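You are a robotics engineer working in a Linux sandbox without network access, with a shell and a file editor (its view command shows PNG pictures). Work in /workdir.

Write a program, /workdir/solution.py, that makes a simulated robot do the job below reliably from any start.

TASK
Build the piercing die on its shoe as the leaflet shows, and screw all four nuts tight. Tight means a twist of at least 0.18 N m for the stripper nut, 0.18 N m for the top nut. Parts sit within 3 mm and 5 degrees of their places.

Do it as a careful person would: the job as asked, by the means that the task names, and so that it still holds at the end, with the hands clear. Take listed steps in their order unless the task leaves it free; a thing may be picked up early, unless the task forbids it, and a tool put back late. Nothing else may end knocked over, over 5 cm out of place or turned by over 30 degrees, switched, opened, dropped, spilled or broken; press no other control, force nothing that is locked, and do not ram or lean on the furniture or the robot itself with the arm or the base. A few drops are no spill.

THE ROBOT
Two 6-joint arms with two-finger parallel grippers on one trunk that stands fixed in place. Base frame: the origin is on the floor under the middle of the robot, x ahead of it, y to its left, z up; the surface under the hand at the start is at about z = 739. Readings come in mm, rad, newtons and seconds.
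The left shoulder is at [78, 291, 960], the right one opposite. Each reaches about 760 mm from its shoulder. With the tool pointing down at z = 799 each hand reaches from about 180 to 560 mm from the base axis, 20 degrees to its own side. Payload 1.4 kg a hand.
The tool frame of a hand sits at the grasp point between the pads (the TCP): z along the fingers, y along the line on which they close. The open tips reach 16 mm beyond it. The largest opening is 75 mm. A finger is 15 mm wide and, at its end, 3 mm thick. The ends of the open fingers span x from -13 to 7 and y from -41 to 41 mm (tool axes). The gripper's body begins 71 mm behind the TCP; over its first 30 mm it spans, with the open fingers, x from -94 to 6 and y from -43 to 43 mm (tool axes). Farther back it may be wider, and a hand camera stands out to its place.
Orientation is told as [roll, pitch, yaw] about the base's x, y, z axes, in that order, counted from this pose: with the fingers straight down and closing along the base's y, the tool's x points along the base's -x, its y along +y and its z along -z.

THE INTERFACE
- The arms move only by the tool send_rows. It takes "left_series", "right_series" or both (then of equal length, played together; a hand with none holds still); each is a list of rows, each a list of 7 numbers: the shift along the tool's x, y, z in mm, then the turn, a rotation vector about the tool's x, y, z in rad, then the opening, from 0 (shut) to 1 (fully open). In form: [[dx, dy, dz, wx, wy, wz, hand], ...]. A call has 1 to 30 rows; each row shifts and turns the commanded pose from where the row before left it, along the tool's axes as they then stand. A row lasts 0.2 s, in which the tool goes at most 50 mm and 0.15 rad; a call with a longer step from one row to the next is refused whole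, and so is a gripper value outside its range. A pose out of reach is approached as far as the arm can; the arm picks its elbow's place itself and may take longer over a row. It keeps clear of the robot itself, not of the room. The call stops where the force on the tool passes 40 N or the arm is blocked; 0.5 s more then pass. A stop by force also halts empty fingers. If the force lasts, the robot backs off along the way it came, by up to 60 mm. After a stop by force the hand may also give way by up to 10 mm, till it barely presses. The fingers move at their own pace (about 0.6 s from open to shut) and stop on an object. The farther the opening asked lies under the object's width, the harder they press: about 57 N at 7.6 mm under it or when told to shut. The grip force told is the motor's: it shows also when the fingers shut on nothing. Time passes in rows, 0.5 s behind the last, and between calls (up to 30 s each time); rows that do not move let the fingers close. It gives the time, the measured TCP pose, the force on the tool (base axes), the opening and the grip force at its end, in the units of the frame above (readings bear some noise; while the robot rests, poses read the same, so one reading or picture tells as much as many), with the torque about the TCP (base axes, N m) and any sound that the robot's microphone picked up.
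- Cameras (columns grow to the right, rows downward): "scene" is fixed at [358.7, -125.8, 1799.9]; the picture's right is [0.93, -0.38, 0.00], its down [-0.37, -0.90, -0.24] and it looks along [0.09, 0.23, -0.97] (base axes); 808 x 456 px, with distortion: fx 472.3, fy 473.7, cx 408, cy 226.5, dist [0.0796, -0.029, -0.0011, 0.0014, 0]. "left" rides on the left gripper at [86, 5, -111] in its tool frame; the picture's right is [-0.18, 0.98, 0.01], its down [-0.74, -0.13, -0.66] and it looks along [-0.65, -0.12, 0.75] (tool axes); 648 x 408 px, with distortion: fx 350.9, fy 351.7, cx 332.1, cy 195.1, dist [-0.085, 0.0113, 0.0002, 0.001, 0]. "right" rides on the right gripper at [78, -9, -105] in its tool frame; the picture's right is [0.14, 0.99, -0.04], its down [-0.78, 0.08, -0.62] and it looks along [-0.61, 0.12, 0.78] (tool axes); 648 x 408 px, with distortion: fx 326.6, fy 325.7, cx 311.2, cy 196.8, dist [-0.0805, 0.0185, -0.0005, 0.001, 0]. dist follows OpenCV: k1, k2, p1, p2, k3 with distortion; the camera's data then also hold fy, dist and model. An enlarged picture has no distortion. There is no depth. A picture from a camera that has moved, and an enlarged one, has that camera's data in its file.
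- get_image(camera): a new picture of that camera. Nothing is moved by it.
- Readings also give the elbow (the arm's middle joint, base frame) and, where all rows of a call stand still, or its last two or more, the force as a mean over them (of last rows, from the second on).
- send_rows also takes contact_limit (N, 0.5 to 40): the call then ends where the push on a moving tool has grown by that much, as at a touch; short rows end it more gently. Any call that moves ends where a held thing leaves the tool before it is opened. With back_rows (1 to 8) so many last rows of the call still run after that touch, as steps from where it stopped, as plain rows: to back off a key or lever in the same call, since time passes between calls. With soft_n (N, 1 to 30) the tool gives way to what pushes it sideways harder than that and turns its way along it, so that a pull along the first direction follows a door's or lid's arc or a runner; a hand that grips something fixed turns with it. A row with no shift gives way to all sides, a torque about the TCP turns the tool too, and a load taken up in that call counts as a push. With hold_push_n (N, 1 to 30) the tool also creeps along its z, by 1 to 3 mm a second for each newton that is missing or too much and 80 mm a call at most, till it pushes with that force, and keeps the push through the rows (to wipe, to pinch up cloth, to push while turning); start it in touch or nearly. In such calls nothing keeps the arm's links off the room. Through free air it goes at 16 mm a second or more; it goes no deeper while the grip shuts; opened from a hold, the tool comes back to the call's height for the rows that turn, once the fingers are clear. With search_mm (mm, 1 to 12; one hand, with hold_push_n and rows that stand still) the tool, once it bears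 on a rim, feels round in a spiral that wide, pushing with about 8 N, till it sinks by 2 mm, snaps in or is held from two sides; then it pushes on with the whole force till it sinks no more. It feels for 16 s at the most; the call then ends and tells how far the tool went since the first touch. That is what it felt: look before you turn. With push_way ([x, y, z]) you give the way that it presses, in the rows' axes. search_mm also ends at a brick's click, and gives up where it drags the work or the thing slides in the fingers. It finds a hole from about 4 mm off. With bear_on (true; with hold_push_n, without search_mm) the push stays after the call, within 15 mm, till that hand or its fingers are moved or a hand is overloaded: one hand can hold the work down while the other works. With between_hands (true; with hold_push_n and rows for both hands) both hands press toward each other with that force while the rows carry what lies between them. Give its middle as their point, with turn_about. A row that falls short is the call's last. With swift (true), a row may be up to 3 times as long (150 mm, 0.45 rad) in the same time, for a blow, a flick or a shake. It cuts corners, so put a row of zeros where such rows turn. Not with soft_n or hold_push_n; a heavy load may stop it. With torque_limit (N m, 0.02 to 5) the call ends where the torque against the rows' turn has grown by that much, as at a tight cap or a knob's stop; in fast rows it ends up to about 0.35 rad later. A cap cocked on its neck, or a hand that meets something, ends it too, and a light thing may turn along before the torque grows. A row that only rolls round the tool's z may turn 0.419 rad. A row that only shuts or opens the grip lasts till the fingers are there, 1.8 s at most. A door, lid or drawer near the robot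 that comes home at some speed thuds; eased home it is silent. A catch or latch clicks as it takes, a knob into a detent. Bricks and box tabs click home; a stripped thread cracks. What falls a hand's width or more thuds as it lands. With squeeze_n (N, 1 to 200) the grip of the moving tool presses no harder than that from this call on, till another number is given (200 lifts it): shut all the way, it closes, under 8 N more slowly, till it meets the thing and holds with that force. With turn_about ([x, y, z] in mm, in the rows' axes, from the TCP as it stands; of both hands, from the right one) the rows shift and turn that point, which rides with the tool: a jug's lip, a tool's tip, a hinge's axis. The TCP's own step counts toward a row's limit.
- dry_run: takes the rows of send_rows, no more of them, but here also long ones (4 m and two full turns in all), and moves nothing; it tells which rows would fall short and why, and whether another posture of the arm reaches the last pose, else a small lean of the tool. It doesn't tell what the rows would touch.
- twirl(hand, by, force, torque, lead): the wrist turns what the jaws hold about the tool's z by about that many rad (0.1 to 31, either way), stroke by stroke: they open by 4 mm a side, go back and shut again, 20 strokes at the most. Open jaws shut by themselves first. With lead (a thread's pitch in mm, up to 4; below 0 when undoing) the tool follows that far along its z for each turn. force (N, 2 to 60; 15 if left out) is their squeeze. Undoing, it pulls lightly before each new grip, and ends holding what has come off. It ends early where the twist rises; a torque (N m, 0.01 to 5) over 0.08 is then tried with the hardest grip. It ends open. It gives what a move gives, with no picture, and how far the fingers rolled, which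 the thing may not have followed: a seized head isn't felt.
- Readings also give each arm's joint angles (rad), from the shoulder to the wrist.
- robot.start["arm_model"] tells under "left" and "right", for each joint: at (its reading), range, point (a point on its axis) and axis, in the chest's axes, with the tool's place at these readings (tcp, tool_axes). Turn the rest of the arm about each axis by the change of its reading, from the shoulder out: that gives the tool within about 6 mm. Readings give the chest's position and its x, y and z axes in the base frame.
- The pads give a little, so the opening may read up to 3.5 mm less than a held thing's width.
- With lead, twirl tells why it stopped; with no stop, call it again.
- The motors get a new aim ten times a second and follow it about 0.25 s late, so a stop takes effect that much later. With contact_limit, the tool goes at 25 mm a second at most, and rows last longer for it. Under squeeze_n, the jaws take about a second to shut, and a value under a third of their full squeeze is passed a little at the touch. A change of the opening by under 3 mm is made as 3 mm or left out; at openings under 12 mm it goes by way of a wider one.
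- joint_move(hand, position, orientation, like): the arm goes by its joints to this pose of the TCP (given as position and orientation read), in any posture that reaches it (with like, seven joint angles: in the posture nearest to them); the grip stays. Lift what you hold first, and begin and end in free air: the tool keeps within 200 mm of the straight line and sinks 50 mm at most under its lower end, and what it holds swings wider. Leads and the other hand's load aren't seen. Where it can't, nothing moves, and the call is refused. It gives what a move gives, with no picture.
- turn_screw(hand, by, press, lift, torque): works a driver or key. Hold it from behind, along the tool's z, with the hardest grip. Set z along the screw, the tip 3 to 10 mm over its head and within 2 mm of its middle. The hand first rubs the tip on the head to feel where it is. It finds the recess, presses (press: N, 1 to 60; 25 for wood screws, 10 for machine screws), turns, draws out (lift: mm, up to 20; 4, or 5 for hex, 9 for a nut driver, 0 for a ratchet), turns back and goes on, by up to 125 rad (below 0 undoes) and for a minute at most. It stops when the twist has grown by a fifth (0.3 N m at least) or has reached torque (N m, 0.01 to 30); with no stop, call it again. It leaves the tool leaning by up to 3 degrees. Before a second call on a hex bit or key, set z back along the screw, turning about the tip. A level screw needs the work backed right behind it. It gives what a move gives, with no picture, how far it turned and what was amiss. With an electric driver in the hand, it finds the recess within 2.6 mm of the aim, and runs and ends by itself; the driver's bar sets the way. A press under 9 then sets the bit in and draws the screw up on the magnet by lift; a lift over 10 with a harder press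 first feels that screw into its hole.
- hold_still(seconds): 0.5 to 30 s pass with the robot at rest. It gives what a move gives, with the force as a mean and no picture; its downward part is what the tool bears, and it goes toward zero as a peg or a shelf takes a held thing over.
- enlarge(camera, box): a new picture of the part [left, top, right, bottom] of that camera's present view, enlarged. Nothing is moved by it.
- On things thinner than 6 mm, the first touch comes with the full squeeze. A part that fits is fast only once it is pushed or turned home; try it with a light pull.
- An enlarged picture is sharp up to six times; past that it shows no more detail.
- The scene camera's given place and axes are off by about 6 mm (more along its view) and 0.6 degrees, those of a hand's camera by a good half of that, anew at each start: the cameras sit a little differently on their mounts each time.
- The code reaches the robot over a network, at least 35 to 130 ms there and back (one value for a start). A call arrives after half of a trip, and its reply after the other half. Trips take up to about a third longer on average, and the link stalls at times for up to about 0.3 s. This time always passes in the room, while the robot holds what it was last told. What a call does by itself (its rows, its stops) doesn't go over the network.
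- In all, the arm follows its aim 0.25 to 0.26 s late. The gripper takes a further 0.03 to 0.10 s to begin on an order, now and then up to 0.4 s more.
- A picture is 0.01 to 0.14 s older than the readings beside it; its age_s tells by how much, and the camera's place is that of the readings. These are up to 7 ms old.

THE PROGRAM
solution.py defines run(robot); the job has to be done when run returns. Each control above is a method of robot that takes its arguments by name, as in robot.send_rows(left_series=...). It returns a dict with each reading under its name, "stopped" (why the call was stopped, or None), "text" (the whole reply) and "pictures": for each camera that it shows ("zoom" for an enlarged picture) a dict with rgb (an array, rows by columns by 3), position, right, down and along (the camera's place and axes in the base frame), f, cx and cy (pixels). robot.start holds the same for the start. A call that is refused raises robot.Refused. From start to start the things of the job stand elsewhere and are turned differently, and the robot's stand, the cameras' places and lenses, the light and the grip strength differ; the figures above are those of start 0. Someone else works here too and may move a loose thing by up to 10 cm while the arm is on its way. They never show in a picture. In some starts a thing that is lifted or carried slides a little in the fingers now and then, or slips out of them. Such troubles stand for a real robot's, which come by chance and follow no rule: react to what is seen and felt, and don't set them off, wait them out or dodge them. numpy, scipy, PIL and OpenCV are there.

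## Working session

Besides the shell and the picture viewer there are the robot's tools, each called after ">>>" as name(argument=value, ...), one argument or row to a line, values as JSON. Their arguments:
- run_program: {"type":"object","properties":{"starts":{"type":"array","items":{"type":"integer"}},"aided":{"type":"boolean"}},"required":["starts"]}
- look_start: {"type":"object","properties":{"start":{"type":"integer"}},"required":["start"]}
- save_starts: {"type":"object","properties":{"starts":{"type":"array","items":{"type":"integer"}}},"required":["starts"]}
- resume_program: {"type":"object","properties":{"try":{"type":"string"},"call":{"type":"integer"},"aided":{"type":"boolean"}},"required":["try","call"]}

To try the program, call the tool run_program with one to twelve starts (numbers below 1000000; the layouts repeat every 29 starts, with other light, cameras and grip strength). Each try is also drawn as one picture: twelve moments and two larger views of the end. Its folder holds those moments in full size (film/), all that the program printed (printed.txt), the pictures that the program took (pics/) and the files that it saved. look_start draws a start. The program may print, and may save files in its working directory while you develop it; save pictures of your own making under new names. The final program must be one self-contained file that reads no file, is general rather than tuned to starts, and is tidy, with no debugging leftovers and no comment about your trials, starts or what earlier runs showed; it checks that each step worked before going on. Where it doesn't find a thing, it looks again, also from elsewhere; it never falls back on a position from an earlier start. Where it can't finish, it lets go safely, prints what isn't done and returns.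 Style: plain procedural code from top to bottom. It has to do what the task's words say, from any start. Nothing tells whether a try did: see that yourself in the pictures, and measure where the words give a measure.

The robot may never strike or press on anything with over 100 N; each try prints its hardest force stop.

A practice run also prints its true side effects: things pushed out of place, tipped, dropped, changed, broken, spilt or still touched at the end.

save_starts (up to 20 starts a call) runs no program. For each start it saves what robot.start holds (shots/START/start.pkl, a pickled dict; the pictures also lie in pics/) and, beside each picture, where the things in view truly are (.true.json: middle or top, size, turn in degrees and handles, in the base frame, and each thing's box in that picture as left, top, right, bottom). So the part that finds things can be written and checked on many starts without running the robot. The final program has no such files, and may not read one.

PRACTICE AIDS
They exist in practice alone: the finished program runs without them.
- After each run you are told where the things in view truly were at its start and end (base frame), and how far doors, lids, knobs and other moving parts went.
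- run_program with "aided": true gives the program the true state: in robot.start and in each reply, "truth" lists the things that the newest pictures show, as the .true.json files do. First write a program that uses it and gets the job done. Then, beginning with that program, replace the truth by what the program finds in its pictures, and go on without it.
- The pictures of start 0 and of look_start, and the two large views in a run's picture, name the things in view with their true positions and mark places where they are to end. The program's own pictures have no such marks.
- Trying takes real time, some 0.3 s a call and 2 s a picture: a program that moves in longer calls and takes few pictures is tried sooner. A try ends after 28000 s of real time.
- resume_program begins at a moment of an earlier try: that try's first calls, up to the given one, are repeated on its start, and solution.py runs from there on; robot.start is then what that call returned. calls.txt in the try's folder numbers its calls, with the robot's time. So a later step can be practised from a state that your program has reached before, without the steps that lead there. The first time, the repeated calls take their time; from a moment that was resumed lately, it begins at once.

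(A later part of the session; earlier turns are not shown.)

View /workdir/tmp/a.png

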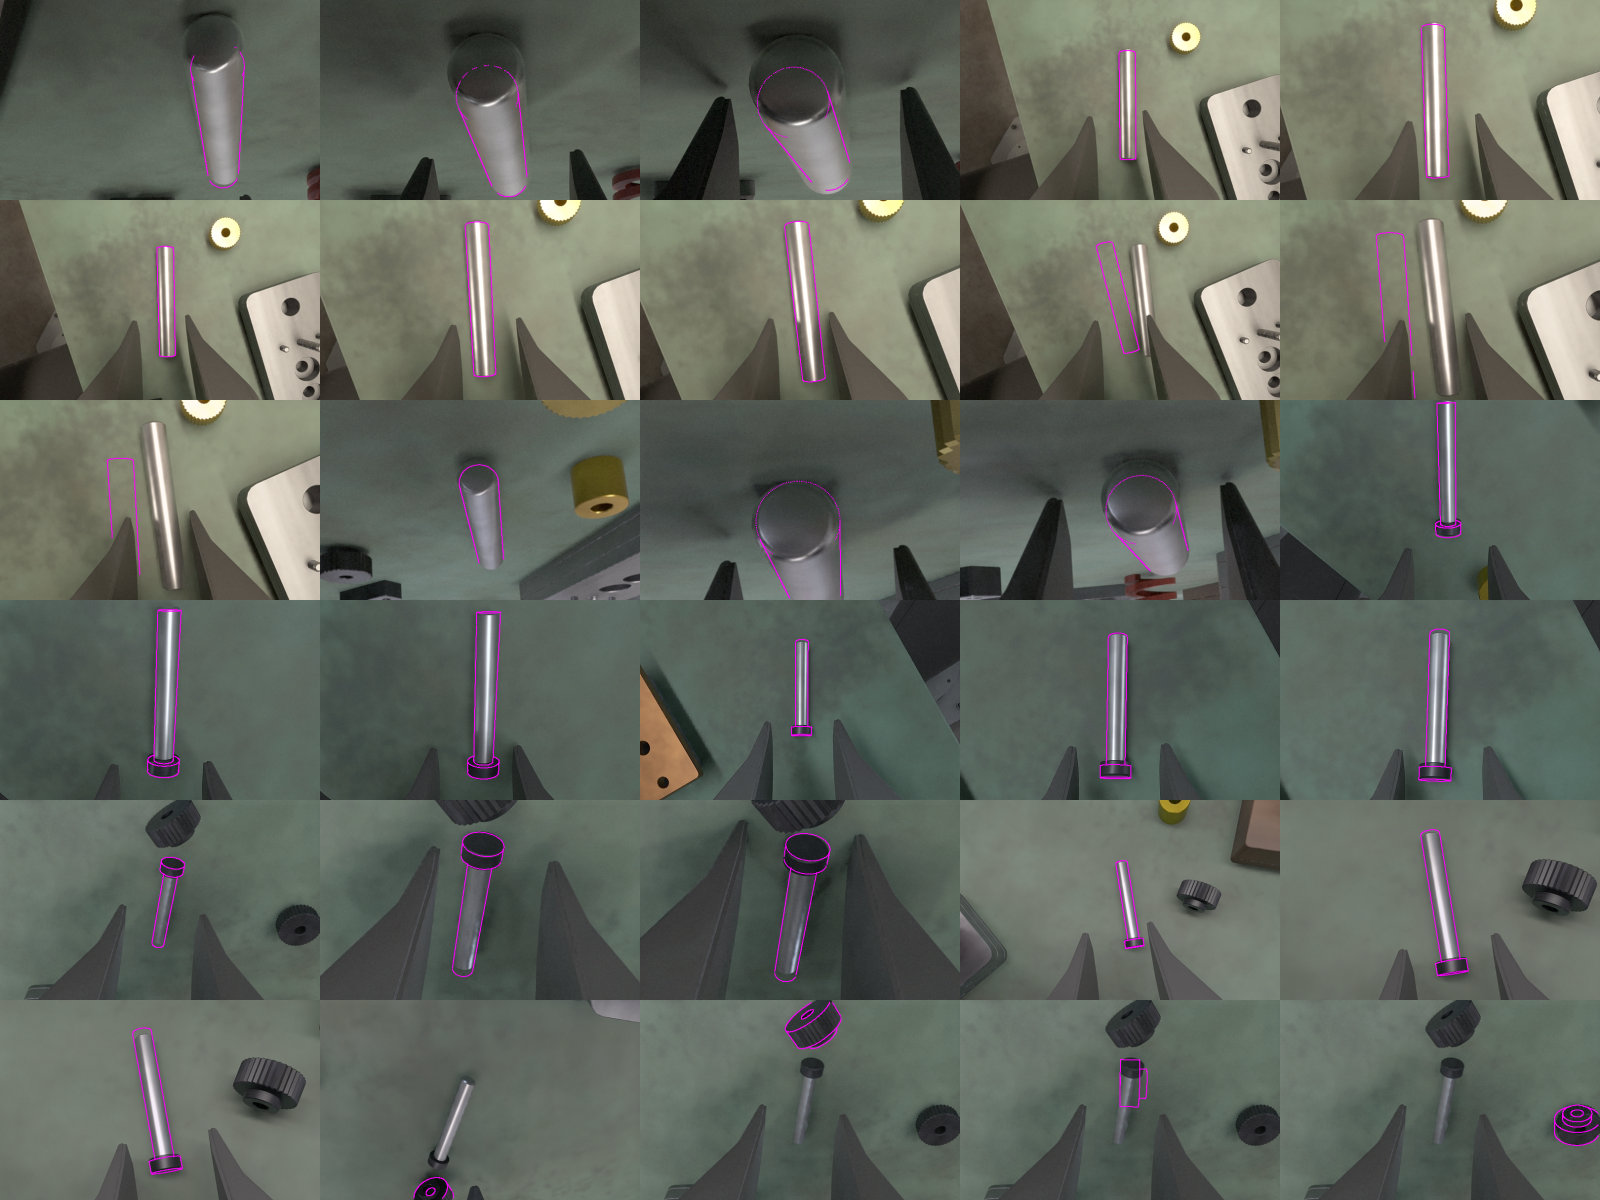

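```bash
cd /workdir && wc src/*.py && cat solution.py
```

```text
   102    318   2458 src/10_base.py
   116   1026   6836 src/20_parts.py
   268   1881  14146 src/30_arm.py
   339   2473  18847 src/40_vision.py
   159    965   8084 src/50_calib.py
   386   2722  21250 src/55_survey.py
   199   1573  11803 src/60_plan.py
   516   3214  23670 src/70_handle.py
   114    535   4679 src/80_job.py
  2199  14707 111773 total
SRC='/workdir/tmp/src_042'
exec(open('/workdir/dev/hooks.py').read())
exec(open('/workdir/dev/drop.py').read())
D.limit=2400
N=int(os.getcwd().split('start')[-1])
D.small,D.drops={65:([('top nut',1.5,25)],['headed punch']),77:([('top nut',1.3,60)],['headed punch']),
 68:([('stripper nut',1.7,15)],['headed punch']),69:([('die button',1.4,10)],['headed punch']),
 61:([('stripper nut',1.4,10)],['guide pillar']),62:([('strip guide',1.4,10)],['guide pillar']),63:([],['guide pillar','die spring']),
 64:([('top nut',1.7,15)],['die spring']),66:([('die button',1.2,40)],['die spring']),72:([],['die spring','headed punch'])}[N]
run=guarded(test)
```

```bash
cd /workdir && cat src/60_plan.py
```

```text
# ---------------------------------------------------------- choosing grasps

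TILTS = np.radians(np.arange(-45, 61, 5))
YAWS = np.radians(np.arange(0, 360, 10))
HALF_TURN = upright((0, 0, 0), np.pi)


def grasp_frames(grip):
    """The tool's poses in a part's frame for one of its grips, by yaw and tilt."""
    x, y, height, _, closing = grip
    yaws = YAWS if closing is None else [closing, closing + np.pi]
    tilted = np.array([frame(axes=tool_axes(0, tilt)) @ frame(-TIP - [6 * np.sin(tilt), 0, 0]) for tilt in TILTS])
    return np.array([upright(np.array([x, y, height]) * world.scale, yaw) for yaw in yaws])[:, None] @ tilted


def lies_on_die(thing):
    return beside(carry(inverse(world.shoe.pose), middle_of(thing)), solids_of(world.shoe)[0]) < 5


def off_bench(points):
    """How far points lie outside the stretch of bench on which the parts were laid out."""
    return (points @ PRISM_FACES[:16].T - world.bench).max(-1)


def pose_costs(arm, poses, opening, rise, things):
    """How awkward each pose is, and the same one higher by rise; infinite where it cannot be taken."""
    margin = np.minimum(joint_margin(arm, poses), joint_margin(arm, shifted(poses, rise * UP)))
    room, far_room, overhang = np.zeros((3, *margin.shape))
    balls = hand_points(arm, opening)
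    body, fingers = balls[balls[:, 3] > 0], balls[balls[:, 3] == 0]
    usable = (margin > .015) & (poses[..., 2, :3] @ TIP + poses[..., 2, 3] > world.table - .5)
    far_room[usable] = clearance(poses[usable], body, things)
    usable = far_room > 0
    room[usable] = clearance(shifted(poses[usable], 3 * UP), fingers, things, bench=False)
    points = body[:, :3] @ poses[usable][:, :3, :3].transpose(0, 2, 1) + poses[usable][:, None, :3, 3]
    overhang[usable] = ((off_bench(points) + body[:, 3] - .6 * (points[..., 2] - world.table)) * (points[..., 0] > 300)).max(1)
    costs = 6 * np.exp(-margin / .07) + 10 * np.exp(-room / 2.5) + 6 * np.exp(-far_room / 6) + np.clip(overhang / 15 - 3, 0, 4)
    return np.where(room > .5, costs + world.variety * world.chance.random(costs.shape), np.inf)


def blind_costs(arm, poses, place, things):
    """How badly other things hide a place from the hand's camera, at each pose."""
    sights = unit((poses @ arm.mount)[..., :3, 3] - place).reshape(-1, 3)
    lines = np.array([frame(place, np.outer(sight, UP)) for sight in sights])
    room = clearance(lines, np.outer(np.arange(16, 90, 3), [0, 0, 1, 0]), things, bench=False)
    return np.clip(1.5 - room / 2, 0, 3).reshape(poses.shape[:-2])


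def clockwise_room(costs):
    """How far the hand can turn clockwise from each yaw."""
    free = np.array([np.roll(costs < 9, count, 0) for count in range(len(YAWS))])
    return np.cumprod(free, 0)[1:].sum(0) * YAWS[1]


def lift_for(thing):
    """How far a part is drawn straight up when it is taken."""
    return 37 if thing.kind in ('guide pillar', 'headed punch') else 15


def best_grasp(thing, goal, rise, fetching=False):
    """The hand and grasp with which a thing is best taken to a goal and lowered onto it by rise, or None."""
    best = None
    form = thing.shape
    for rank, grip in enumerate(form.grips + form.handles * fetching):
        frames = grasp_frames(grip)
        width = grip[3] * world.scale
        opening = min(FULL_OPENING, width + 18)
        for arm in arms.values():
            taking = pose_costs(arm, thing.pose @ frames, opening, lift_for(thing), world.things) + min(rank, 1)
            taking += 6 * (TILTS - .1) ** 2 + world.variety * world.chance.random()
            if not fetching:
                steepness = unit((frames[0] @ arm.mount)[:, :3, 3])[:, 2]       # a flat view does not show the fit well
                taking += np.where(TILTS > -.2, np.exp((.55 - steepness) / .075), np.inf)
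            for end in [] if np.isinf(taking).all() else [goal] if form.circular else [goal, goal @ HALF_TURN]:
                giving = pose_costs(arm, end @ frames, width + 3, rise, obstacles(thing))
                if not fetching:
                    giving += blind_costs(arm, shifted(end @ frames, (rise - 12) * UP), end[:3, 3] + (rise - 12) * UP, obstacles(thing))
                if thing.kind.endswith('nut') and not fetching:
                    sweep = clockwise_room(giving)
                    giving = np.where(sweep > 1, giving + 8 * np.exp(-sweep), np.inf)
                total = giving + (taking.min(0) if form.circular else taking)
                give, tilt = np.unravel_index(total.argmin(), total.shape)
                hold = frames[taking[:, tilt].argmin() if form.circular else give, tilt]
                if total.min() < (best.cost if best else np.inf):
                    best = Record(cost=total.min(), arm=arm, thing=thing, frame=hold, width=width, opening=opening,
                                  goal=end @ frames[give, tilt] @ inverse(hold))
    return best


def best_strokes(nut):
    """The hand, its pose from the nut's foot and the sweep with which a nut is best turned."""
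    grip = nut.shape.grips[0]
    frames = grasp_frames(grip)
    plans = []
    for arm in arms.values():
        costs = pose_costs(arm, shifted(frames, nut.pose[:3, 3] - 6 * UP), grip[3] * world.scale + 9, 22, obstacles(nut))
        sweeps = clockwise_room(costs)
        worth = sweeps - 3 * (TILTS - .15) ** 2
        best = np.unravel_index(worth.argmax(), worth.shape)
        plans.append(Record(worth=worth[best], arm=arm, frame=frames[best], sweep=sweeps[best]))
    return max(plans, key=lambda plan: plan.worth)


def best_lookout(arm, worker, place):
    """A pose from which a free hand sees a place across the working hand's line of sight, well clear of that arm; or None."""
    stations = np.array([(tilt, height) for tilt in (.3, .45, .6, .75) for height in (110, 150, 190, 230)])
    poses = np.array([upright(place, yaw) for yaw in YAWS])[:, None] @ [viewpoint(arm, np.zeros(3), 0, *station) for station in stations]
    turns = abs(wrapped(YAWS - yaw_of(worker.pose)))
    costs = pose_costs(arm, poses, FULL_OPENING, 0, world.things) + 5 * (turns[:, None] - 1.4) ** 2 + 8 * (stations[:, 0] - .7) ** 2
    costs += length(poses[..., :3, 3] - place) / 80 + np.maximum(220 - poses[..., 0, 3], 0) / 20
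    for index in np.argsort(costs, None)[:np.isfinite(costs).sum()]:
        pose = poses.reshape(-1, 4, 4)[index]
        if all(arm_gap({arm.hand: passed, worker.hand: worker.pose}) > 45 for passed in joint_line(arm, [pose, arm.aim], .2)):
            return pose


def free_spots(thing, radius=0.):
    """Upright poses on the bench at which a thing, or a disc of that radius, keeps clear of all others, and their room."""
    long, wide, corner = np.maximum(solids_of(thing)[0, 2:5], radius)
    places = np.array([(x, y, world.table) for x in range(280, 560, 20) for y in range(-340, 350, 20)])
    places = places[off_bench(places) < 10 - long / 3]
    poses = np.array([upright(place, yaw) for place in places for yaw in YAWS[:1 if thing.shape.circular or radius else 18:3]])
    rim = np.vstack([outline(0, 0, long * part, wide * part, corner * part, 0, 8)[0] for part in (1, .5)])
    room = clearance(poses, np.c_[rim, np.zeros(len(rim))], obstacles(thing), bench=False)
    return poses[room > 8], room[room > 8]


def best_spot(arm):
    """Where the held part is best put down."""
    spots, room = free_spots(arm.held)
    turns = np.array([upright((0, 0, 0), yaw) for yaw in YAWS[::6 if arm.held.shape.circular else 18]])
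    poses = spots[:, None] @ turns
    costs = pose_costs(arm, poses @ inverse(arm.hold), arm.width + 18, 15, obstacles(arm.held))
    costs += ((length(spots[:, :2, 3] - [370, 0]) - 6 * room) / 50)[:, None]
    if np.isinf(costs).all():
        raise Unfinished('there is no room to put the %s down' % arm.held.kind)
    return poses[np.unravel_index(costs.argmin(), costs.shape)]


def best_relay(thing, goal, rise):
    """A grasp that takes a thing to a free spot from which it can be taken to its goal, or None."""
    spots, room = free_spots(thing)
    costs = length(spots[:, :2, 3] - [370, 0]) - 6 * room + 40 * abs(spots[:, 1, 0])
    start, best = thing.pose, None
    for _ in range(25):
        if not np.isfinite(costs).any() or best and best.cost < 14:
            break
        spot = spots[costs.argmin()]
        costs[(length(spots[:, :2, 3] - spot[:2, 3]) < 50) & (spots[:, 0, 0] == spot[0, 0])] = np.inf
        first = best_grasp(thing, spot, 15, True)
        thing.pose = spot
        second = first and best_grasp(thing, goal, rise)
        thing.pose = start
        if second and (not best or first.cost + second.cost < best.cost):
            first.cost += second.cost
            best = first
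    return best


def best_tumble(thing, goal, rise):
    """A grasp that gives a fallen part a quarter turn toward upright, or else takes it to where that can be done; or None.
    A part that dangles would not stand on the bench, so that grasp takes it straight to its goal.
    """
    waist, width = np.array(thing.shape.waist) * world.scale
    tall, upside_down, straight = thing.shape.top > 30, lean_of(thing.pose) > 2.4, thing.shape.dangles
    opening = min(FULL_OPENING, width + 18)
    point = carry(thing.pose, waist * UP)
    height = point[2] - box_corners(thing)[:, 2].min()
    frames = shifted(grasp_frames((0, 0, 0, 0, 0))[0], -min(width / 3, height - 2.5) * UP)
    yaws = YAWS if upside_down else yaw_of(thing.pose) + np.array([0, np.pi])
    takes = np.array([upright(point, yaw) for yaw in yaws])[:, None] @ frames
    spots = np.array([spot @ upright((0, 0, 0), yaw) for spot in free_spots(thing, 15 + waist / 2)[0][::3] for yaw in YAWS[::3]])
    ends = np.array([upright(goal[:3, 3] + 8 * UP, yaw) for yaw in YAWS]) if straight else spots
    gives = shifted(ends[:, None] @ frames, (max(waist, width / 2 * upside_down) + 3) * UP)
    moves = shifted(spots[:, None] @ frames, (height + 3) * UP)
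    leans = np.arctan2(thing.pose[0, 2] * np.cos(yaws) + thing.pose[1, 2] * np.sin(yaws), thing.pose[2, 2])
    left = abs(abs(wrapped(leans[:, None, None] + TILTS[:, None] - TILTS)) - upside_down * np.pi / 2)
    left = np.where(left < (.05 if tall else .28 if upside_down else .45), 12 * left + 8 * np.maximum(TILTS[:, None], 0) ** 2, np.inf)
    if straight:
        left += np.where(TILTS > 0, 30 * TILTS, np.inf)
    giving, moving = ([pose_costs(arm, poses, opening, way, obstacles(thing)) + length(poses[..., :2, 3] - [400, 0]) / 100
                       for arm in arms.values()] for poses, way in ((gives, rise if straight else 15), (moves, 15)))
    later = np.min([(there[:, :, None] + after.min(0) + left[:, None]).min((2, 3)) for there, after in zip(moving, giving)], 0)
    later = np.minimum(later, np.roll(later[::-1].reshape(len(yaws), -1, 12), 6, 2).reshape(later.shape))       # or from its other end
    plans = []
    for arm, there, after in zip(arms.values(), moving, giving):
        taking = pose_costs(arm, takes, opening, 15, world.things)
        total = taking[:, :, None] + after.min(0) + left
        yaw, first, last = np.unravel_index(total.argmin(), total.shape)
        plans.append((total.min(), arm, takes[yaw, first], gives[after[:, last].argmin(), last], straight))
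        total = taking[:, None] + there + later[:, :, None] + 6 * TILTS ** 2 + 5
        yaw, spot, tilt = np.unravel_index(total.argmin(), total.shape)
        plans.append((total.min(), arm, takes[yaw, tilt], moves[spot, tilt], False))
    cost, arm, take, give, final = min(plans, key=lambda plan: plan[0])
    if np.isfinite(cost):
        end = give @ inverse(take) @ thing.pose
        return Record(cost=cost, arm=arm, thing=thing, frame=inverse(thing.pose) @ take, width=width, opening=opening, final=final,
                      goal=upright(goal[:3, 3], yaw_of(end)) if final else end)
```

```bash
cd /workdir && cat src/80_job.py
```

```text
# ----------------------------------------------------------------- the job

def shift_part(grasp):
    grip_part(grasp)
    lift_part(grasp.arm)
    set_down(grasp.arm, grasp.goal)


def choose_grasp(kind, goal, rise):
    """The best grasp on a loose part of a kind; one that has fallen over is first stood up, one that lies awkwardly brought nearer."""
    for thing in loose(kind):
        if lean_of(thing.pose) > .6:
            tumble = thing.shape.waist and best_tumble(thing, goal, rise)
            if not tumble:
                raise Unfinished('a fallen %s cannot be stood up' % kind)
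            if tumble.final:
                return tumble
            shift_part(tumble)
            raise Missing(thing)
    for _ in range(3):
        things = list(filter(lies_on_die, loose(kind))) or loose(kind)
        grasps = [grasp for grasp in (best_grasp(thing, goal, rise) for thing in things) if grasp]
        best = min(grasps, key=lambda grasp: grasp.cost, default=None)
        if best and best.cost < 9 + world.variety:
            break
        relays = [grasp for grasp in (best_relay(thing, goal, rise) for thing in things) if grasp]
        relay = min(relays, key=lambda grasp: grasp.cost, default=None)
        if not relay or best and best.cost < relay.cost + (10 if kind in RACKS else 3):
            break
        shift_part(relay)
        best = None
    if not best:
        raise Unfinished('no %s can be reached' % kind)
    return best


def place_part(step, base, home, entry):
    """Takes a part to its place on the die and lets go; gives the hand, the part and its seat."""
    grasp = choose_grasp(step.kind, shifted(level(base.pose) @ home, step.short * UP), entry - step.short + 14)
    arm, thing, goal = grasp.arm, grasp.thing, inverse(level(base.pose)) @ grasp.goal
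    grip_part(grasp)
    try:
        (start_nut if step.kind.endswith('nut') else insert)(arm, base, goal, entry - step.short, step)
        let_go(arm)
        if step.short:
            press_on_top(arm, thing, base.pose @ goal, step.push)
    except Missing:
        if length(difference(thing.pose, base.pose @ goal)[:2]) > 10:
            raise
        let_go(arm)
    rise_clear(arm)
    return arm, thing, shifted(goal, -step.short * UP)


def fit_part(step, place):
    """Puts a part in its place, screws it tight if it is a nut, and checks that it is home."""
    base, nut = fitted(step.base)[0], step.kind.endswith('nut')
    home = frame(np.array([place, 0, step.home]) * world.scale)
    entry = (step.entry - step.home) * world.scale
    started = nut and nut_on_stud(step.kind, base, home)
    arm, thing, seat = (None, started, home) if started else place_part(step, base, home, entry)
    if nut:
        arm = screw_down(thing, base, seat, entry)
    inspect(arm, thing, base, seat, entry)
    thing.seat = base.seat @ seat


def empty_hands():
    for arm in arms.values():
        if arm.held:
            set_down(arm, best_spot(arm))


def build(step, place):
    """Fits a part, seeking it when it is lost and trying in other ways when that fails."""
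    lost, failures, trouble = None, 0, Unfinished('the %s keeps getting lost' % step.kind)
    for _ in range(24):
        world.variety = min(2. * failures, 4.)
        try:
            empty_hands()
            if lacking(step.kind) and (lost or not loose(step.kind)):
                seek(step.kind, lost)
            lost = None
            return fit_part(step._replace(push=28) if failures >= 2 and step.slack else step, place)
        except Missing as missing:
            lost = missing.args[0]
            world.things = obstacles(lost)
            failures += .2
        except (Unfinished, cv2.error, np.linalg.LinAlgError) as failure:
            trouble, failures = Unfinished(failure), failures + 1
            if failures > 5:
                break
    raise trouble


def run(robot):
    start_up(robot)
    try:
        get_bearings()
        survey()
        for step in STEPS:
            base = fitted(step.base)[0]
            for place in sorted(step.places, key=lambda x: -carry(base.pose, [x, 0, 0])[0]):
                build(step, place)
        print('The die is built and its four nuts are tight.')
    except (Unfinished, robot.Refused) as trouble:
        left = ['%d x %s' % (len(step.places) - len(fitted(step.kind)), step.kind) for step in STEPS if len(fitted(step.kind)) < len(step.places)]
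        print('Stopped because %s. Not fitted: %s.' % (trouble, ', '.join(left)))
    with suppress(Unfinished, Missing, robot.Refused):
        empty_hands()
    for arm in arms.values():
        with suppress(Unfinished, Missing, robot.Refused):
            park(arm)
```

```bash
cd /workdir && cat src/70_handle.py
```

```text
# --------------------------------------------------------- handling parts

SWINGS = (0, -.12, .12, -.25, .25)      # by how much a part may have swung between the pads


def steer(arm, goal, tolerance=1.5, tries=3):
    """Brings the tool itself, not only its aim, to a goal nearby; gives how far off it stays."""
    for attempt in range(tries):
        miss = difference(arm.pose, goal)
        if length(miss[:3]) < tolerance and length(miss[3:]) < .012 * tolerance or attempt and length(arm.force) > 25:
            break
        glide(arm, stepped(arm.aim, miss * (.7 if attempt else 1)))
    return length(difference(arm.pose, goal)[:3])


def lower(arm, distance, step=4.):
    glide(arm, shifted(arm.aim, -distance * UP), step, rest=2)


def push_of(arm):
    return arm.force[2] - arm.tare


def ease(arm, force):
    """Takes back the push on the work till it is at most that."""
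    for _ in range(4):
        if push_of(arm) > force:
            lower(arm, -max(2, (push_of(arm) - force + 2) / 1.5))


def rise_clear(arm):
    """Draws the fingers straight up till they are over all that stands near them."""
    tip = carry(arm.aim, TIP)
    tops = [top_of(thing) for thing in world.things if length((middle_of(thing) - tip)[:2]) < thing.shape.radius + 40]
    glide(arm, within_reach(arm, shifted(arm.aim, (max(tops + [tip[2]]) + 20 - tip[2]) * UP)))


def let_go(arm, gap=7.):
    arm.held = None
    ease(arm, 5)
    set_grip(arm, arm.width + gap)


def clear_enough(fit, thing):
    """Whether a fit shows the thing; bright rods mirror their surroundings and show less of their outline."""
    return fit.count > 12 and fit.share > (.22 if thing.kind in RACKS else .38)


def best_fit(view, thing, spread, reach, shifts=()):
    """Seeks a thing near its expected pose, also at the given shifts from it, and fits its edges.
    A plate that fits poorly may be off by one of its holes, so it is tried further along, too.
    """
    starts = [search_picture(view, thing, reach, depths=[depth]) for depth in ((1, .97, 1.03) if reach > 10 else (1,))]
    starts += [shifted(thing.pose, shift) for shift in shifts]
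    found = max((fit_thing([view], thing, spread, start=start) for start in starts), key=lambda fit: fit.share)
    if thing.shape.radius > 40 and found.share < .55:
        expected, centre, needed = thing.pose, found.pose, max(found.share + .12, .5)
        for along in np.array([-24, -12, 12, 24]) * world.scale:
            thing.pose = centre @ frame([along, 0, 0])
            other = fit_thing([view], thing, spread, start=search_picture(view, thing, 6))
            if other.share > max(needed, found.share) and other.count > .7 * found.count:
                found = other
        thing.pose = expected
    return found


def locate(arm, thing, reach):
    """Measures a thing that lies free. Its lean is known, though a long thing shows the camera's."""
    view = look_at(arm, thing, box_corners(thing, reach + 2))
    if thing.kind in RACKS and lean_of(thing.pose) > .6:        # it mirrors the bench along its edges
        if match_patch(view, thing, reach, (0, -.2, .2)) < .3:
            raise Missing(thing)
        return
    sway = .015 if thing.shape.radius > 40 else 1e-4
    found = best_fit(view, thing, [reach, reach, 3, sway, sway, .1], reach)
    if not clear_enough(found, thing):
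        raise Missing(thing)
    thing.pose = turned(found.pose, difference(found.pose, thing.pose)[3:] * [1, 1, 0])


def grip_part(grasp):
    """Brings the fingers round a part by sight and shuts them; if that fails, they are drawn up open."""
    arm, thing = grasp.arm, grasp.thing
    park(other_arm(arm))
    over = top_of(thing) - carry(thing.pose @ grasp.frame, TIP)[2]
    arm.grip = grasp.opening
    travel(arm, shifted(thing.pose @ grasp.frame, (over + 30) * UP))
    try:
        for reach, height in ((22, over + 5), (5, 0)):
            locate(arm, thing, reach)
            steer(arm, within_reach(arm, shifted(thing.pose @ grasp.frame, height * UP)), 2.5)
        with suppress(Missing):
            locate(arm, thing, 5)
        if steer(arm, thing.pose @ grasp.frame, 1.4, 8) > 3:
            raise Unfinished('the fingers do not get round the %s' % thing.kind)
        hold = inverse(arm.pose) @ thing.pose
        set_grip(arm, 0, squeeze_n=200)
        if not -5 < arm.opening - grasp.width < 2 or arm.opening < .5 * grasp.width:
            raise Missing(thing)
    except (Missing, Unfinished):
        set_grip(arm, grasp.opening)
        rise_clear(arm)
        raise
    arm.held, arm.hold, arm.width, arm.tare = thing, between_pads(hold, grasp), grasp.width, 0.


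def lift_part(arm):
    glide(arm, shifted(arm.aim, lift_for(arm.held) * UP), 8, rest=2)
    check_hold(arm)


def between_pads(hold, grasp):
    """A part's pose in the tool's frame once the pads have closed on it and lined it up."""
    point = carry(grasp.frame, TIP)
    normal = hold[:3, :3] @ grasp.frame[:3, 1]
    hold = turned(hold, np.cross(normal, [0, 1, 0]), carry(hold, point))
    return shifted(hold, [0, -carry(hold, point)[1], 0])


def eye_of(arm):
    return (arm.pose @ arm.mount)[:3, 3]


def hold_at(arm, pose):
    arm.hold, arm.held.pose = inverse(arm.pose) @ pose, pose


def pads_of(arm):
    return arm.pose @ frame([0, 0, 12])


def check_hold(arm, free=True):
    """Looks at the held part and takes note where it has slid or swung in the fingers; more widely if it hangs free."""
    thing, expected, pads = arm.held, arm.held.pose, pads_of(arm)
    sliding = free and thing.shape.plain and lean_of(expected) < .5     # a long rod can slide far along its axis
    corners = box_corners(thing, 8)
    view = look_at(arm, thing, np.vstack([corners, corners - 25 * sliding * UP]))
    about = level(pads) if sliding else pads
    found = fit_thing([view], thing, [.7, .7, .7 + 3 * sliding, .01, .015, .01], start=search_picture(view, thing, 4 if free else 1.5), about=about)
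    slides = [(slid, 0) for slid in (-7, 7, 14, 21, 28, 35) if sliding]
    for slid, swung in slides + [(0, swung) for swung in SWINGS if thing.shape.dangles or free and found.share < .55]:
        thing.pose = turned(expected @ frame(-slid * UP), swung * pads[:3, 1], pads[:3, 3])
        spread = [.7, .7, 4, .01, .03, .01] if slid else [2, .7, 2, .02, .06, .02]
        other = fit_thing([view], thing, spread, start=search_picture(view, thing, 4 if slid else 9), about=about)
        if other.share > found.share + .06 and other.count > .7 * found.count:
            found = other
    thing.pose = expected
    if clear_enough(found, thing) and edge_shift(view, thing, found.pose) > .4:
        sight = unit(pads[:3, 3] - eye_of(arm))
        doubtful = sight * [1, 1, not sliding]
        slid = carry(found.pose @ inverse(expected), pads[:3, 3]) - pads[:3, 3]
        hold_at(arm, shifted(found.pose, -(.8 if free else 1) * (slid @ doubtful) / (sight @ doubtful) * sight))


def side_view(arm, known, sought):
    """A picture of two things from the other hand, its pose set right by the known one; None if that hand doesn't see it."""
    if other_arm(arm).watching:
        view = look(other_arm(arm), np.vstack([box_corners(known, 12), box_corners(sought, 12)]))
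        view.hands.append((arm.pose, arm.opening))
        found = best_fit(view, known, [15, 15, 15, .02, .02, .02], 20)
        if clear_enough(found, known):
            view.pose = known.pose @ inverse(found.pose) @ view.pose
            return view


def cross_check_hold(arm, base):
    """Measures the held part against the die with the cameras of both hands; tells whether that worked."""
    thing, expected, pads = arm.held, arm.held.pose, pads_of(arm)
    side = side_view(arm, base, thing)
    if not side:
        return False
    views = [look_at(arm, thing, box_corners(thing, 8)), prepared(side, thing.kind, length(middle_of(thing) - side.pose[:3, 3]))]
    fits = []
    for swung in SWINGS:
        thing.pose = turned(expected, swung * pads[:3, 1], pads[:3, 3])
        fits.append(fit_thing(views, thing, [3, 1, 3, .03, .1, .03], (5, 3, 1.5, .8), about=pads))
    found = max(fits, key=lambda fit: (fit.share - .3) * fit.count)
    hold_at(arm, found.pose if clear_enough(found, thing) else expected)
    return clear_enough(found, thing)


def cross_sight_die(arm, base):
    """Measures the die against the held part that hides it, with the other hand's camera."""
    side = side_view(arm, arm.held, base)
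    if side:
        move_die(base, level(base.pose))
        away = unit((middle_of(base) - side.pose[:3, 3]) * [1, 1, 0])
        found = best_fit(side, base, [10, 10, 3, .008, .008, .02], 18, np.outer(np.arange(-12, 13, 4), away))
        if clear_enough(found, base):
            move_die(base, found.pose)


def set_down(arm, goal):
    """Lowers the held part onto the bench till it bears, and lets go."""
    thing = arm.held
    park(other_arm(arm))
    lowest = carry(goal @ inverse(thing.pose), box_corners(thing))[:, 2].min()
    travel(arm, shifted(goal @ inverse(arm.hold), (world.table + 14 - lowest) * UP))
    lower(arm, 3)
    arm.tare = arm.force[2]
    for _ in range(9):
        if push_of(arm) < 5:
            lower(arm, 4)
    check_hold(arm)
    if lean_of(thing.pose) < .2:
        hold_at(arm, level(thing.pose))
    let_go(arm, 18)
    rise_clear(arm)


def sight_die(arm, base, reach=7., sway=.006):
    """Measures the part that the next one goes on, and with it all that is built so far; tells whether it shows."""
    start, fits = level(base.pose), []
    view = look(arm, box_corners(base, reach + 2))
    for yaw in (0, -.07, .07, -.14, .14, -.21) if reach > 10 else (0,):
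        if not any(fit.share > .55 for fit in fits):
            move_die(base, turned(start, yaw * UP))
            fits.append(best_fit(view, base, [reach, reach, 3, sway, sway, .004 * reach], reach))
    found = max(fits, key=lambda fit: fit.share)
    move_die(base, found.pose if clear_enough(found, base) else start)
    return clear_enough(found, base)


def reach_die(arm, base, goal):
    """Takes the hand to a pose, given as a function, from which it sees the die; seeks the die if it does not."""
    for _ in range(2):
        travel(arm, goal())
        if sight_die(arm, base, 18):
            return
        find_die(base, arm)
    raise Unfinished('the %s does not show from the hand' % base.kind)


def approach(arm, base, entry):
    """Carries the held part over its place, by way of a stop at the side if it hides the die."""
    over = lambda: shifted(level(base.pose) @ entry @ inverse(arm.hold), 18 * UP)
    aside = 60 * (arm.held.shape.radius > 40) * np.sign(over()[:3, 1] @ (SHOULDERS[arm.hand] - over()[:3, 3]))
    park(other_arm(arm))
    reach_die(arm, base, lambda: over() @ frame([0, aside, 0]))
    check_hold(arm)
    if aside:
        glide(arm, stepped(over(), difference(arm.pose, arm.aim)), 10)


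def post_watcher(worker, place):
    arm = other_arm(worker)
    lookout = best_lookout(arm, worker, place)
    if lookout is not None:
        with suppress(Unfinished):
            travel(arm, lookout)
            arm.watching = True


def peck(arm, line, top, bottom, sway):
    """Lifts the part to a height on a line and sets it down along it, taking up the arm's slack from one side."""
    side = sway * np.cross(UP, unit((line[:3, 3] - SHOULDERS[arm.hand]) * [1, 1, 0]))
    lifted = shifted(arm.aim, max(0, line[2, 3] + top - 2 - arm.aim[2, 3]) * UP)
    path = [arm.aim, lifted, shifted(line, top * UP + side), shifted(line, (top - 4) * UP), shifted(line, bottom * UP)]
    play(arm, paced(path, 6, .1), 2)


def hides_die(thing):
    return thing.shape.radius > 60


def miss_of(arm, base, seat, free=False):
    """The move that would take the held part to its seat, by sight. With one camera, some doubt stays along its line of sight."""
    arm.doubt = 0.
    if hides_die(arm.held):
        check_hold(arm, free)
        cross_sight_die(arm, base)
    else:
        if not sight_die(arm, base):
            ease(arm, 6)
            if not sight_die(arm, base, 18, .02):
                raise Unfinished('the %s is out of sight' % base.kind)
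        if not cross_check_hold(arm, base):
            check_hold(arm, free)
            arm.doubt = 4.
    return difference(arm.held.pose, base.pose @ seat)


def on_axis(arm, miss):
    """A miss, with the doubt along the line of sight used to bring the part as near to its axis as may be."""
    sight = unit(arm.held.pose[:3, 3] - eye_of(arm))
    return miss[:3] - np.clip(miss[:2] @ sight[:2] / (sight[:2] @ sight[:2] + .01), -arm.doubt, arm.doubt) * sight


def bear_down(arm, force, floor):
    """Lowers the hand till it pushes with a force; down to the floor, a height of the tool, the way should be free."""
    for _ in range(14):
        if push_of(arm) > force or arm.force[2] > 32 or arm.pose[2, 3] < floor - 12:
            break
        way = max(arm.pose[2, 3] - floor + 2, (force + 2 - push_of(arm)) / 1.8)
        lower(arm, np.clip(way, 2, 3 + (32 - max(push_of(arm), arm.force[2])) / 4))


def push_home(arm, base, seat, step):
    """Slides the held part down to its seat, no harder than it takes; gives what it still misses."""
    for force in sorted({min(step.push, limit) for limit in (10, 18, 28)}):
        if push_of(arm) < force - 3 or force == step.push:
            bear_down(arm, force, (base.pose @ seat @ inverse(arm.hold))[2, 3])
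            ease(arm, 22)
            miss = miss_of(arm, base, seat)
            if -on_axis(arm, miss)[2] < step.slack:
                break
    return miss


def press_on_top(arm, thing, goal, force):
    """Presses a part that was just let go home with the finger tips, following it down to its goal if it has slid there."""
    lower(arm, carry(arm.aim, TIP)[2] - top_of(thing) - 12, 8)
    set_grip(arm, arm.width / 2)
    arm.tare = arm.force[2]
    bear_down(arm, force, arm.pose[2, 3] - 12 + (goal - thing.pose)[2, 3])
    ease(arm, 12)
    if arm.opening > arm.width / 2 + 2:
        let_go(arm)


def work_in(arm, base, seat, entry, step):
    """Sets the held part on its place again and again, corrected by sight and ever more widely, and slides it down
    wherever it sinks in. A nut is only set on the middle of its stud. Tells whether it worked.
    """
    thing, nut, dangles = arm.held, step.kind.endswith('nut'), arm.held.shape.dangles
    touch = 3 if dangles else min(step.push, 10)
    line = stepped(base.pose @ seat @ inverse(arm.hold), difference(arm.pose, arm.aim))
    miss = difference(thing.pose, base.pose @ seat)
    if -miss[2] > entry + 4:
        peck(arm, line, entry + 16, entry + 7, 3)
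        arm.tare = arm.force[2]
        miss = miss_of(arm, base, seat, True)
        line = shifted(line, (miss[2] + entry + 7) * UP)
    ledge = -miss[2] if -miss[2] < entry - 6 else entry
    depth, stalls = max(touch / 2, 3), 0
    for attempt in range(20):
        inside = ledge < entry
        gain = max(.4, 1 / (1 + attempt / 2), 1 - 2.5 / (length(miss[:2]) + .1))
        turn = gain * miss[3:] * [.5, .5, 0 if thing.shape.circular else 1]
        shift = gain * miss[:3] * [1, 1, 0] / max(1, inside * length(miss[:2]) / 2)
        line = shifted(turned(line, turn, carry(line, arm.hold[:3, 3])), shift)
        way = np.array([np.cos(2.4 * attempt), np.sin(2.4 * attempt), 0])
        scatter = (not inside and not nut) * .6 * np.sqrt(max(attempt - 2, 0)) * way
        rocked = turned(line, inside * .012 * (attempt % 3) * way, carry(line, arm.hold[:3, 3]) + (entry - ledge) * UP)
        hold = arm.hold
        peck(arm, shifted(rocked, scatter), ledge + (5 if inside else 8), ledge - depth, 0 if inside else 3)
        depth = min(depth + np.clip((touch - push_of(arm)) / 3, -2, 2), touch + 3)
        if push_of(arm) < touch - 3.5 and not dangles:
            lower(arm, 3)
        miss = miss_of(arm, base, seat)
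        aside, height = length(on_axis(arm, miss)[:2]), -on_axis(arm, miss)[2]
        sunk = entry - max(height, -miss[2])
        if aside > 6 or lean_of(thing.pose) > .45:
            break
        if nut and length(miss[:2]) < 1.2 and push_of(arm) > 3 and abs(miss[2] + entry) < 2.5:
            return True
        if not nut and (sunk > 4 or aside < 2 and (inside or sunk > 1.7)):
            miss = push_home(arm, base, seat, step)
            height = -on_axis(arm, miss)[2]
            if height < step.slack + min(.25 * stalls, 1.5):
                return True
            ledge, stalls = height if height < entry - 6 else entry, stalls + 1
        if dangles:
            line = line @ hold @ inverse(arm.hold)
            miss[3:] = difference(arm.pose @ hold, base.pose @ seat)[3:]
        sight = thing.pose[:3, 3] - eye_of(arm)
        slide = miss[:3] - on_axis(arm, miss) if ledge < entry else (push_of(arm) > 2.5) * (miss[2] + entry - .3) * sight / sight[2]
        slide *= min(1, arm.doubt / (length(slide) + 1e-6))
        hold_at(arm, shifted(thing.pose, .5 * slide))
        miss[:3] += scatter - .75 * slide
    return False


def insert(arm, base, seat, entry, step):
    """Takes the held part over its place and works it in, afresh from above if that goes wrong.
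    Where one camera is not enough, the other hand looks on from the side.
    """
    thing = arm.held
    for attempt in range(6 if thing.kind in RACKS else 3):
        if attempt or length(difference(thing.pose, base.pose @ seat)[:2]) > 4:
            lift_part(arm)
            approach(arm, base, seat @ frame(entry * UP))
        if attempt == 1 or step.watched:
            post_watcher(arm, (middle_of(base) + middle_of(thing)) / 2)
        with suppress(Unfinished):
            if work_in(arm, base, seat, entry, step):
                return
    raise Unfinished('the %s does not go onto its place' % thing.kind)


def height_on_axis(arm, thing, base, seat, highest):
    """Looks at the die and for a free part on the axis of its seat; gives how high over the seat it is."""
    for reach in (7, 18):
        if sight_die(arm, base, reach):
            thing.pose = base.pose @ seat
            corners = box_corners(thing, 8)
            view = look_at(arm, thing, np.vstack([corners, corners + highest * UP]))
            fits = [fit_thing([view], thing, [.1, .1, 30, .01, .01, .1], (2, 1.2, .8), shifted(thing.pose, rise * UP))
                    for rise in np.arange(0, highest + 1, 3)]
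            found = max(fits, key=lambda fit: (fit.share - .2) * fit.count)
            offset = (inverse(thing.pose) @ found.pose)[:3, 3]
            if clear_enough(found, thing) and length(offset[:2]) < 2.5:
                thing.pose = found.pose
                return offset[2]
    raise Missing(thing)


def look_closely(arm, base, place, height):
    """Looks at a place on the die from another side than the hand has been on, and measures the die; gives the hand."""
    arm = view_over(place, height, .3, arm, .9 if arm else 0)
    if not sight_die(arm, base, 14):
        find_die(base, arm)
    return arm


def inspect(arm, thing, base, seat, entry):
    """Makes sure that a part that was let go is home. The higher its top, the less exactly that shows."""
    top = carry(base.pose @ seat, thing.shape.top * world.scale * UP)
    place = (top + carry(base.pose, [.4 * seat[0, 3], 0, solids_of(base)[0, 6]])) / 2
    limit = 2.3 + ((top[2] - base.pose[2, 3]) / 70) ** 2 + thing.shape.pitch
    look_closely(arm, base, place, 55 + top[2] - place[2])
    with suppress(Missing):
        if height_on_axis(arm, thing, base, seat, 9) < limit:
            return
    if height_on_axis(arm, thing, base, seat, entry + 3) > limit:
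        raise Unfinished('the %s does not go home' % thing.kind)


# -------------------------------------------------------------------- nuts

PITCH = 1.
TIGHT = .28


def swing(arm, nut, angle, sink=0., pace=.2):
    """Turns the hand about a nut's axis."""
    axis = nut.pose[:3, 3] + (arm.aim - arm.pose)[:3, 3]
    parts = gentle(3 + int(abs(angle) / pace))
    play(arm, [shifted(turned(arm.aim, part * angle * UP, axis), -part * sink * UP) for part in parts], 1, swift=True)


def nut_on_stud(kind, base, seat):
    """The nut that a close look shows on a stud already, or None."""
    for nut in loose(kind):
        if lies_on_die(nut):
            locate(look_closely(None, base, middle_of(nut), 70), nut, 22)
            if any(length(difference(nut.pose, other.pose)[:2]) < 9 for other in fitted(kind)):
                raise Missing(nut)
            if length(difference(nut.pose, base.pose @ seat)[:2]) < 9:
                return nut


def start_nut(arm, base, seat, entry, step):
    """Sets the held nut on its stud and turns it till it holds against a light pull."""
    nut = arm.held
    for _ in range(6):
        insert(arm, base, seat, entry, step)
        park(other_arm(arm))
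        angles = np.arange(.1, 2.6, .1)
        poses = np.array([turned(arm.pose, -angle * UP, nut.pose[:3, 3]) for angle in angles])
        sweep = max(.8, .1 * np.cumprod(np.isfinite(pose_costs(arm, poses, arm.width, 0, obstacles(nut)))).sum() - .1)
        swing(arm, nut, -min(sweep, 1.6), pace=.12)
        lower(arm, -3 - max(0, push_of(arm)) / 1.5)
        miss = np.zeros(3)      # in doubt the nut stays, as the die might come up with it
        with suppress(Unfinished):
            miss = on_axis(arm, miss_of(arm, base, seat))
        if -miss[2] < entry + 1.2 and length(miss[:2]) < 4:
            lower(arm, 3)
            return
    raise Unfinished('the %s does not take its thread' % nut.kind)


def stroke(arm, nut, sweep, squeeze, pace):
    """Grips a nut, turns it clockwise and lets go; gives the twist at the end."""
    set_grip(arm, 0, 1, squeeze_n=squeeze)
    if abs(arm.opening - arm.width + 1) < 4:
        swing(arm, nut, -sweep, PITCH * sweep / (2 * np.pi), pace)
    twist = arm.torque[2]
    set_grip(arm, arm.width + 10, 1)
    return twist


def screw_down(nut, base, seat, entry):
    """Runs a started nut down to its seat with a light grip and tightens it with a hard one; gives the hand that did it."""
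    nut.pose = shifted(base.pose @ seat, (entry - 1) * UP)
    plan = best_strokes(nut)
    if plan.sweep < .6:
        raise Unfinished('there is no room to turn the %s' % nut.kind)
    arm, height, twists = plan.arm, entry - 1, []
    park(other_arm(arm))
    arm.width = nut.shape.grips[0][3] * world.scale
    start = lambda: shifted(plan.frame, carry(base.pose @ seat, height * UP))
    reach_die(arm, base, lambda: shifted(start(), 25 * UP))
    set_grip(arm, arm.width + 10)
    steer(arm, shifted(start(), 15 * UP), 2)
    snug = False
    try:
        for _ in range(int(60 / plan.sweep) + 14):
            seen = height_on_axis(arm, nut, base, seat, entry + 2)
            height = np.clip(height + (.3 if twists else .8) * (seen - height), 0, entry)
            steer(arm, turned(start(), snug * (.7 - plan.sweep) * UP, nut.pose[:3, 3]), 2.2)
            if arm.force[2] > 13:
                raise Unfinished('the fingers do not get round the %s' % nut.kind)
            twist = stroke(arm, nut, .55, 60, .08) if snug else stroke(arm, nut, plan.sweep, 30, .2)
            twists.append(twist)
            twist -= np.clip(np.median(twists), 0, .08)
            if snug and twist > TIGHT and seen < 3:
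                return arm
            height = max(0, height - (not snug) * PITCH * plan.sweep / (2 * np.pi))
            snug = twist > .1 or seen < 1 and not snug
            back = (yaw_of(start()) - yaw_of(arm.pose) + .5) % (2 * np.pi) - .5
            swing(arm, nut, back + snug * (.7 - plan.sweep), pace=.25)
    finally:
        rise_clear(arm)
    raise Unfinished('the %s does not come tight' % nut.kind)
```

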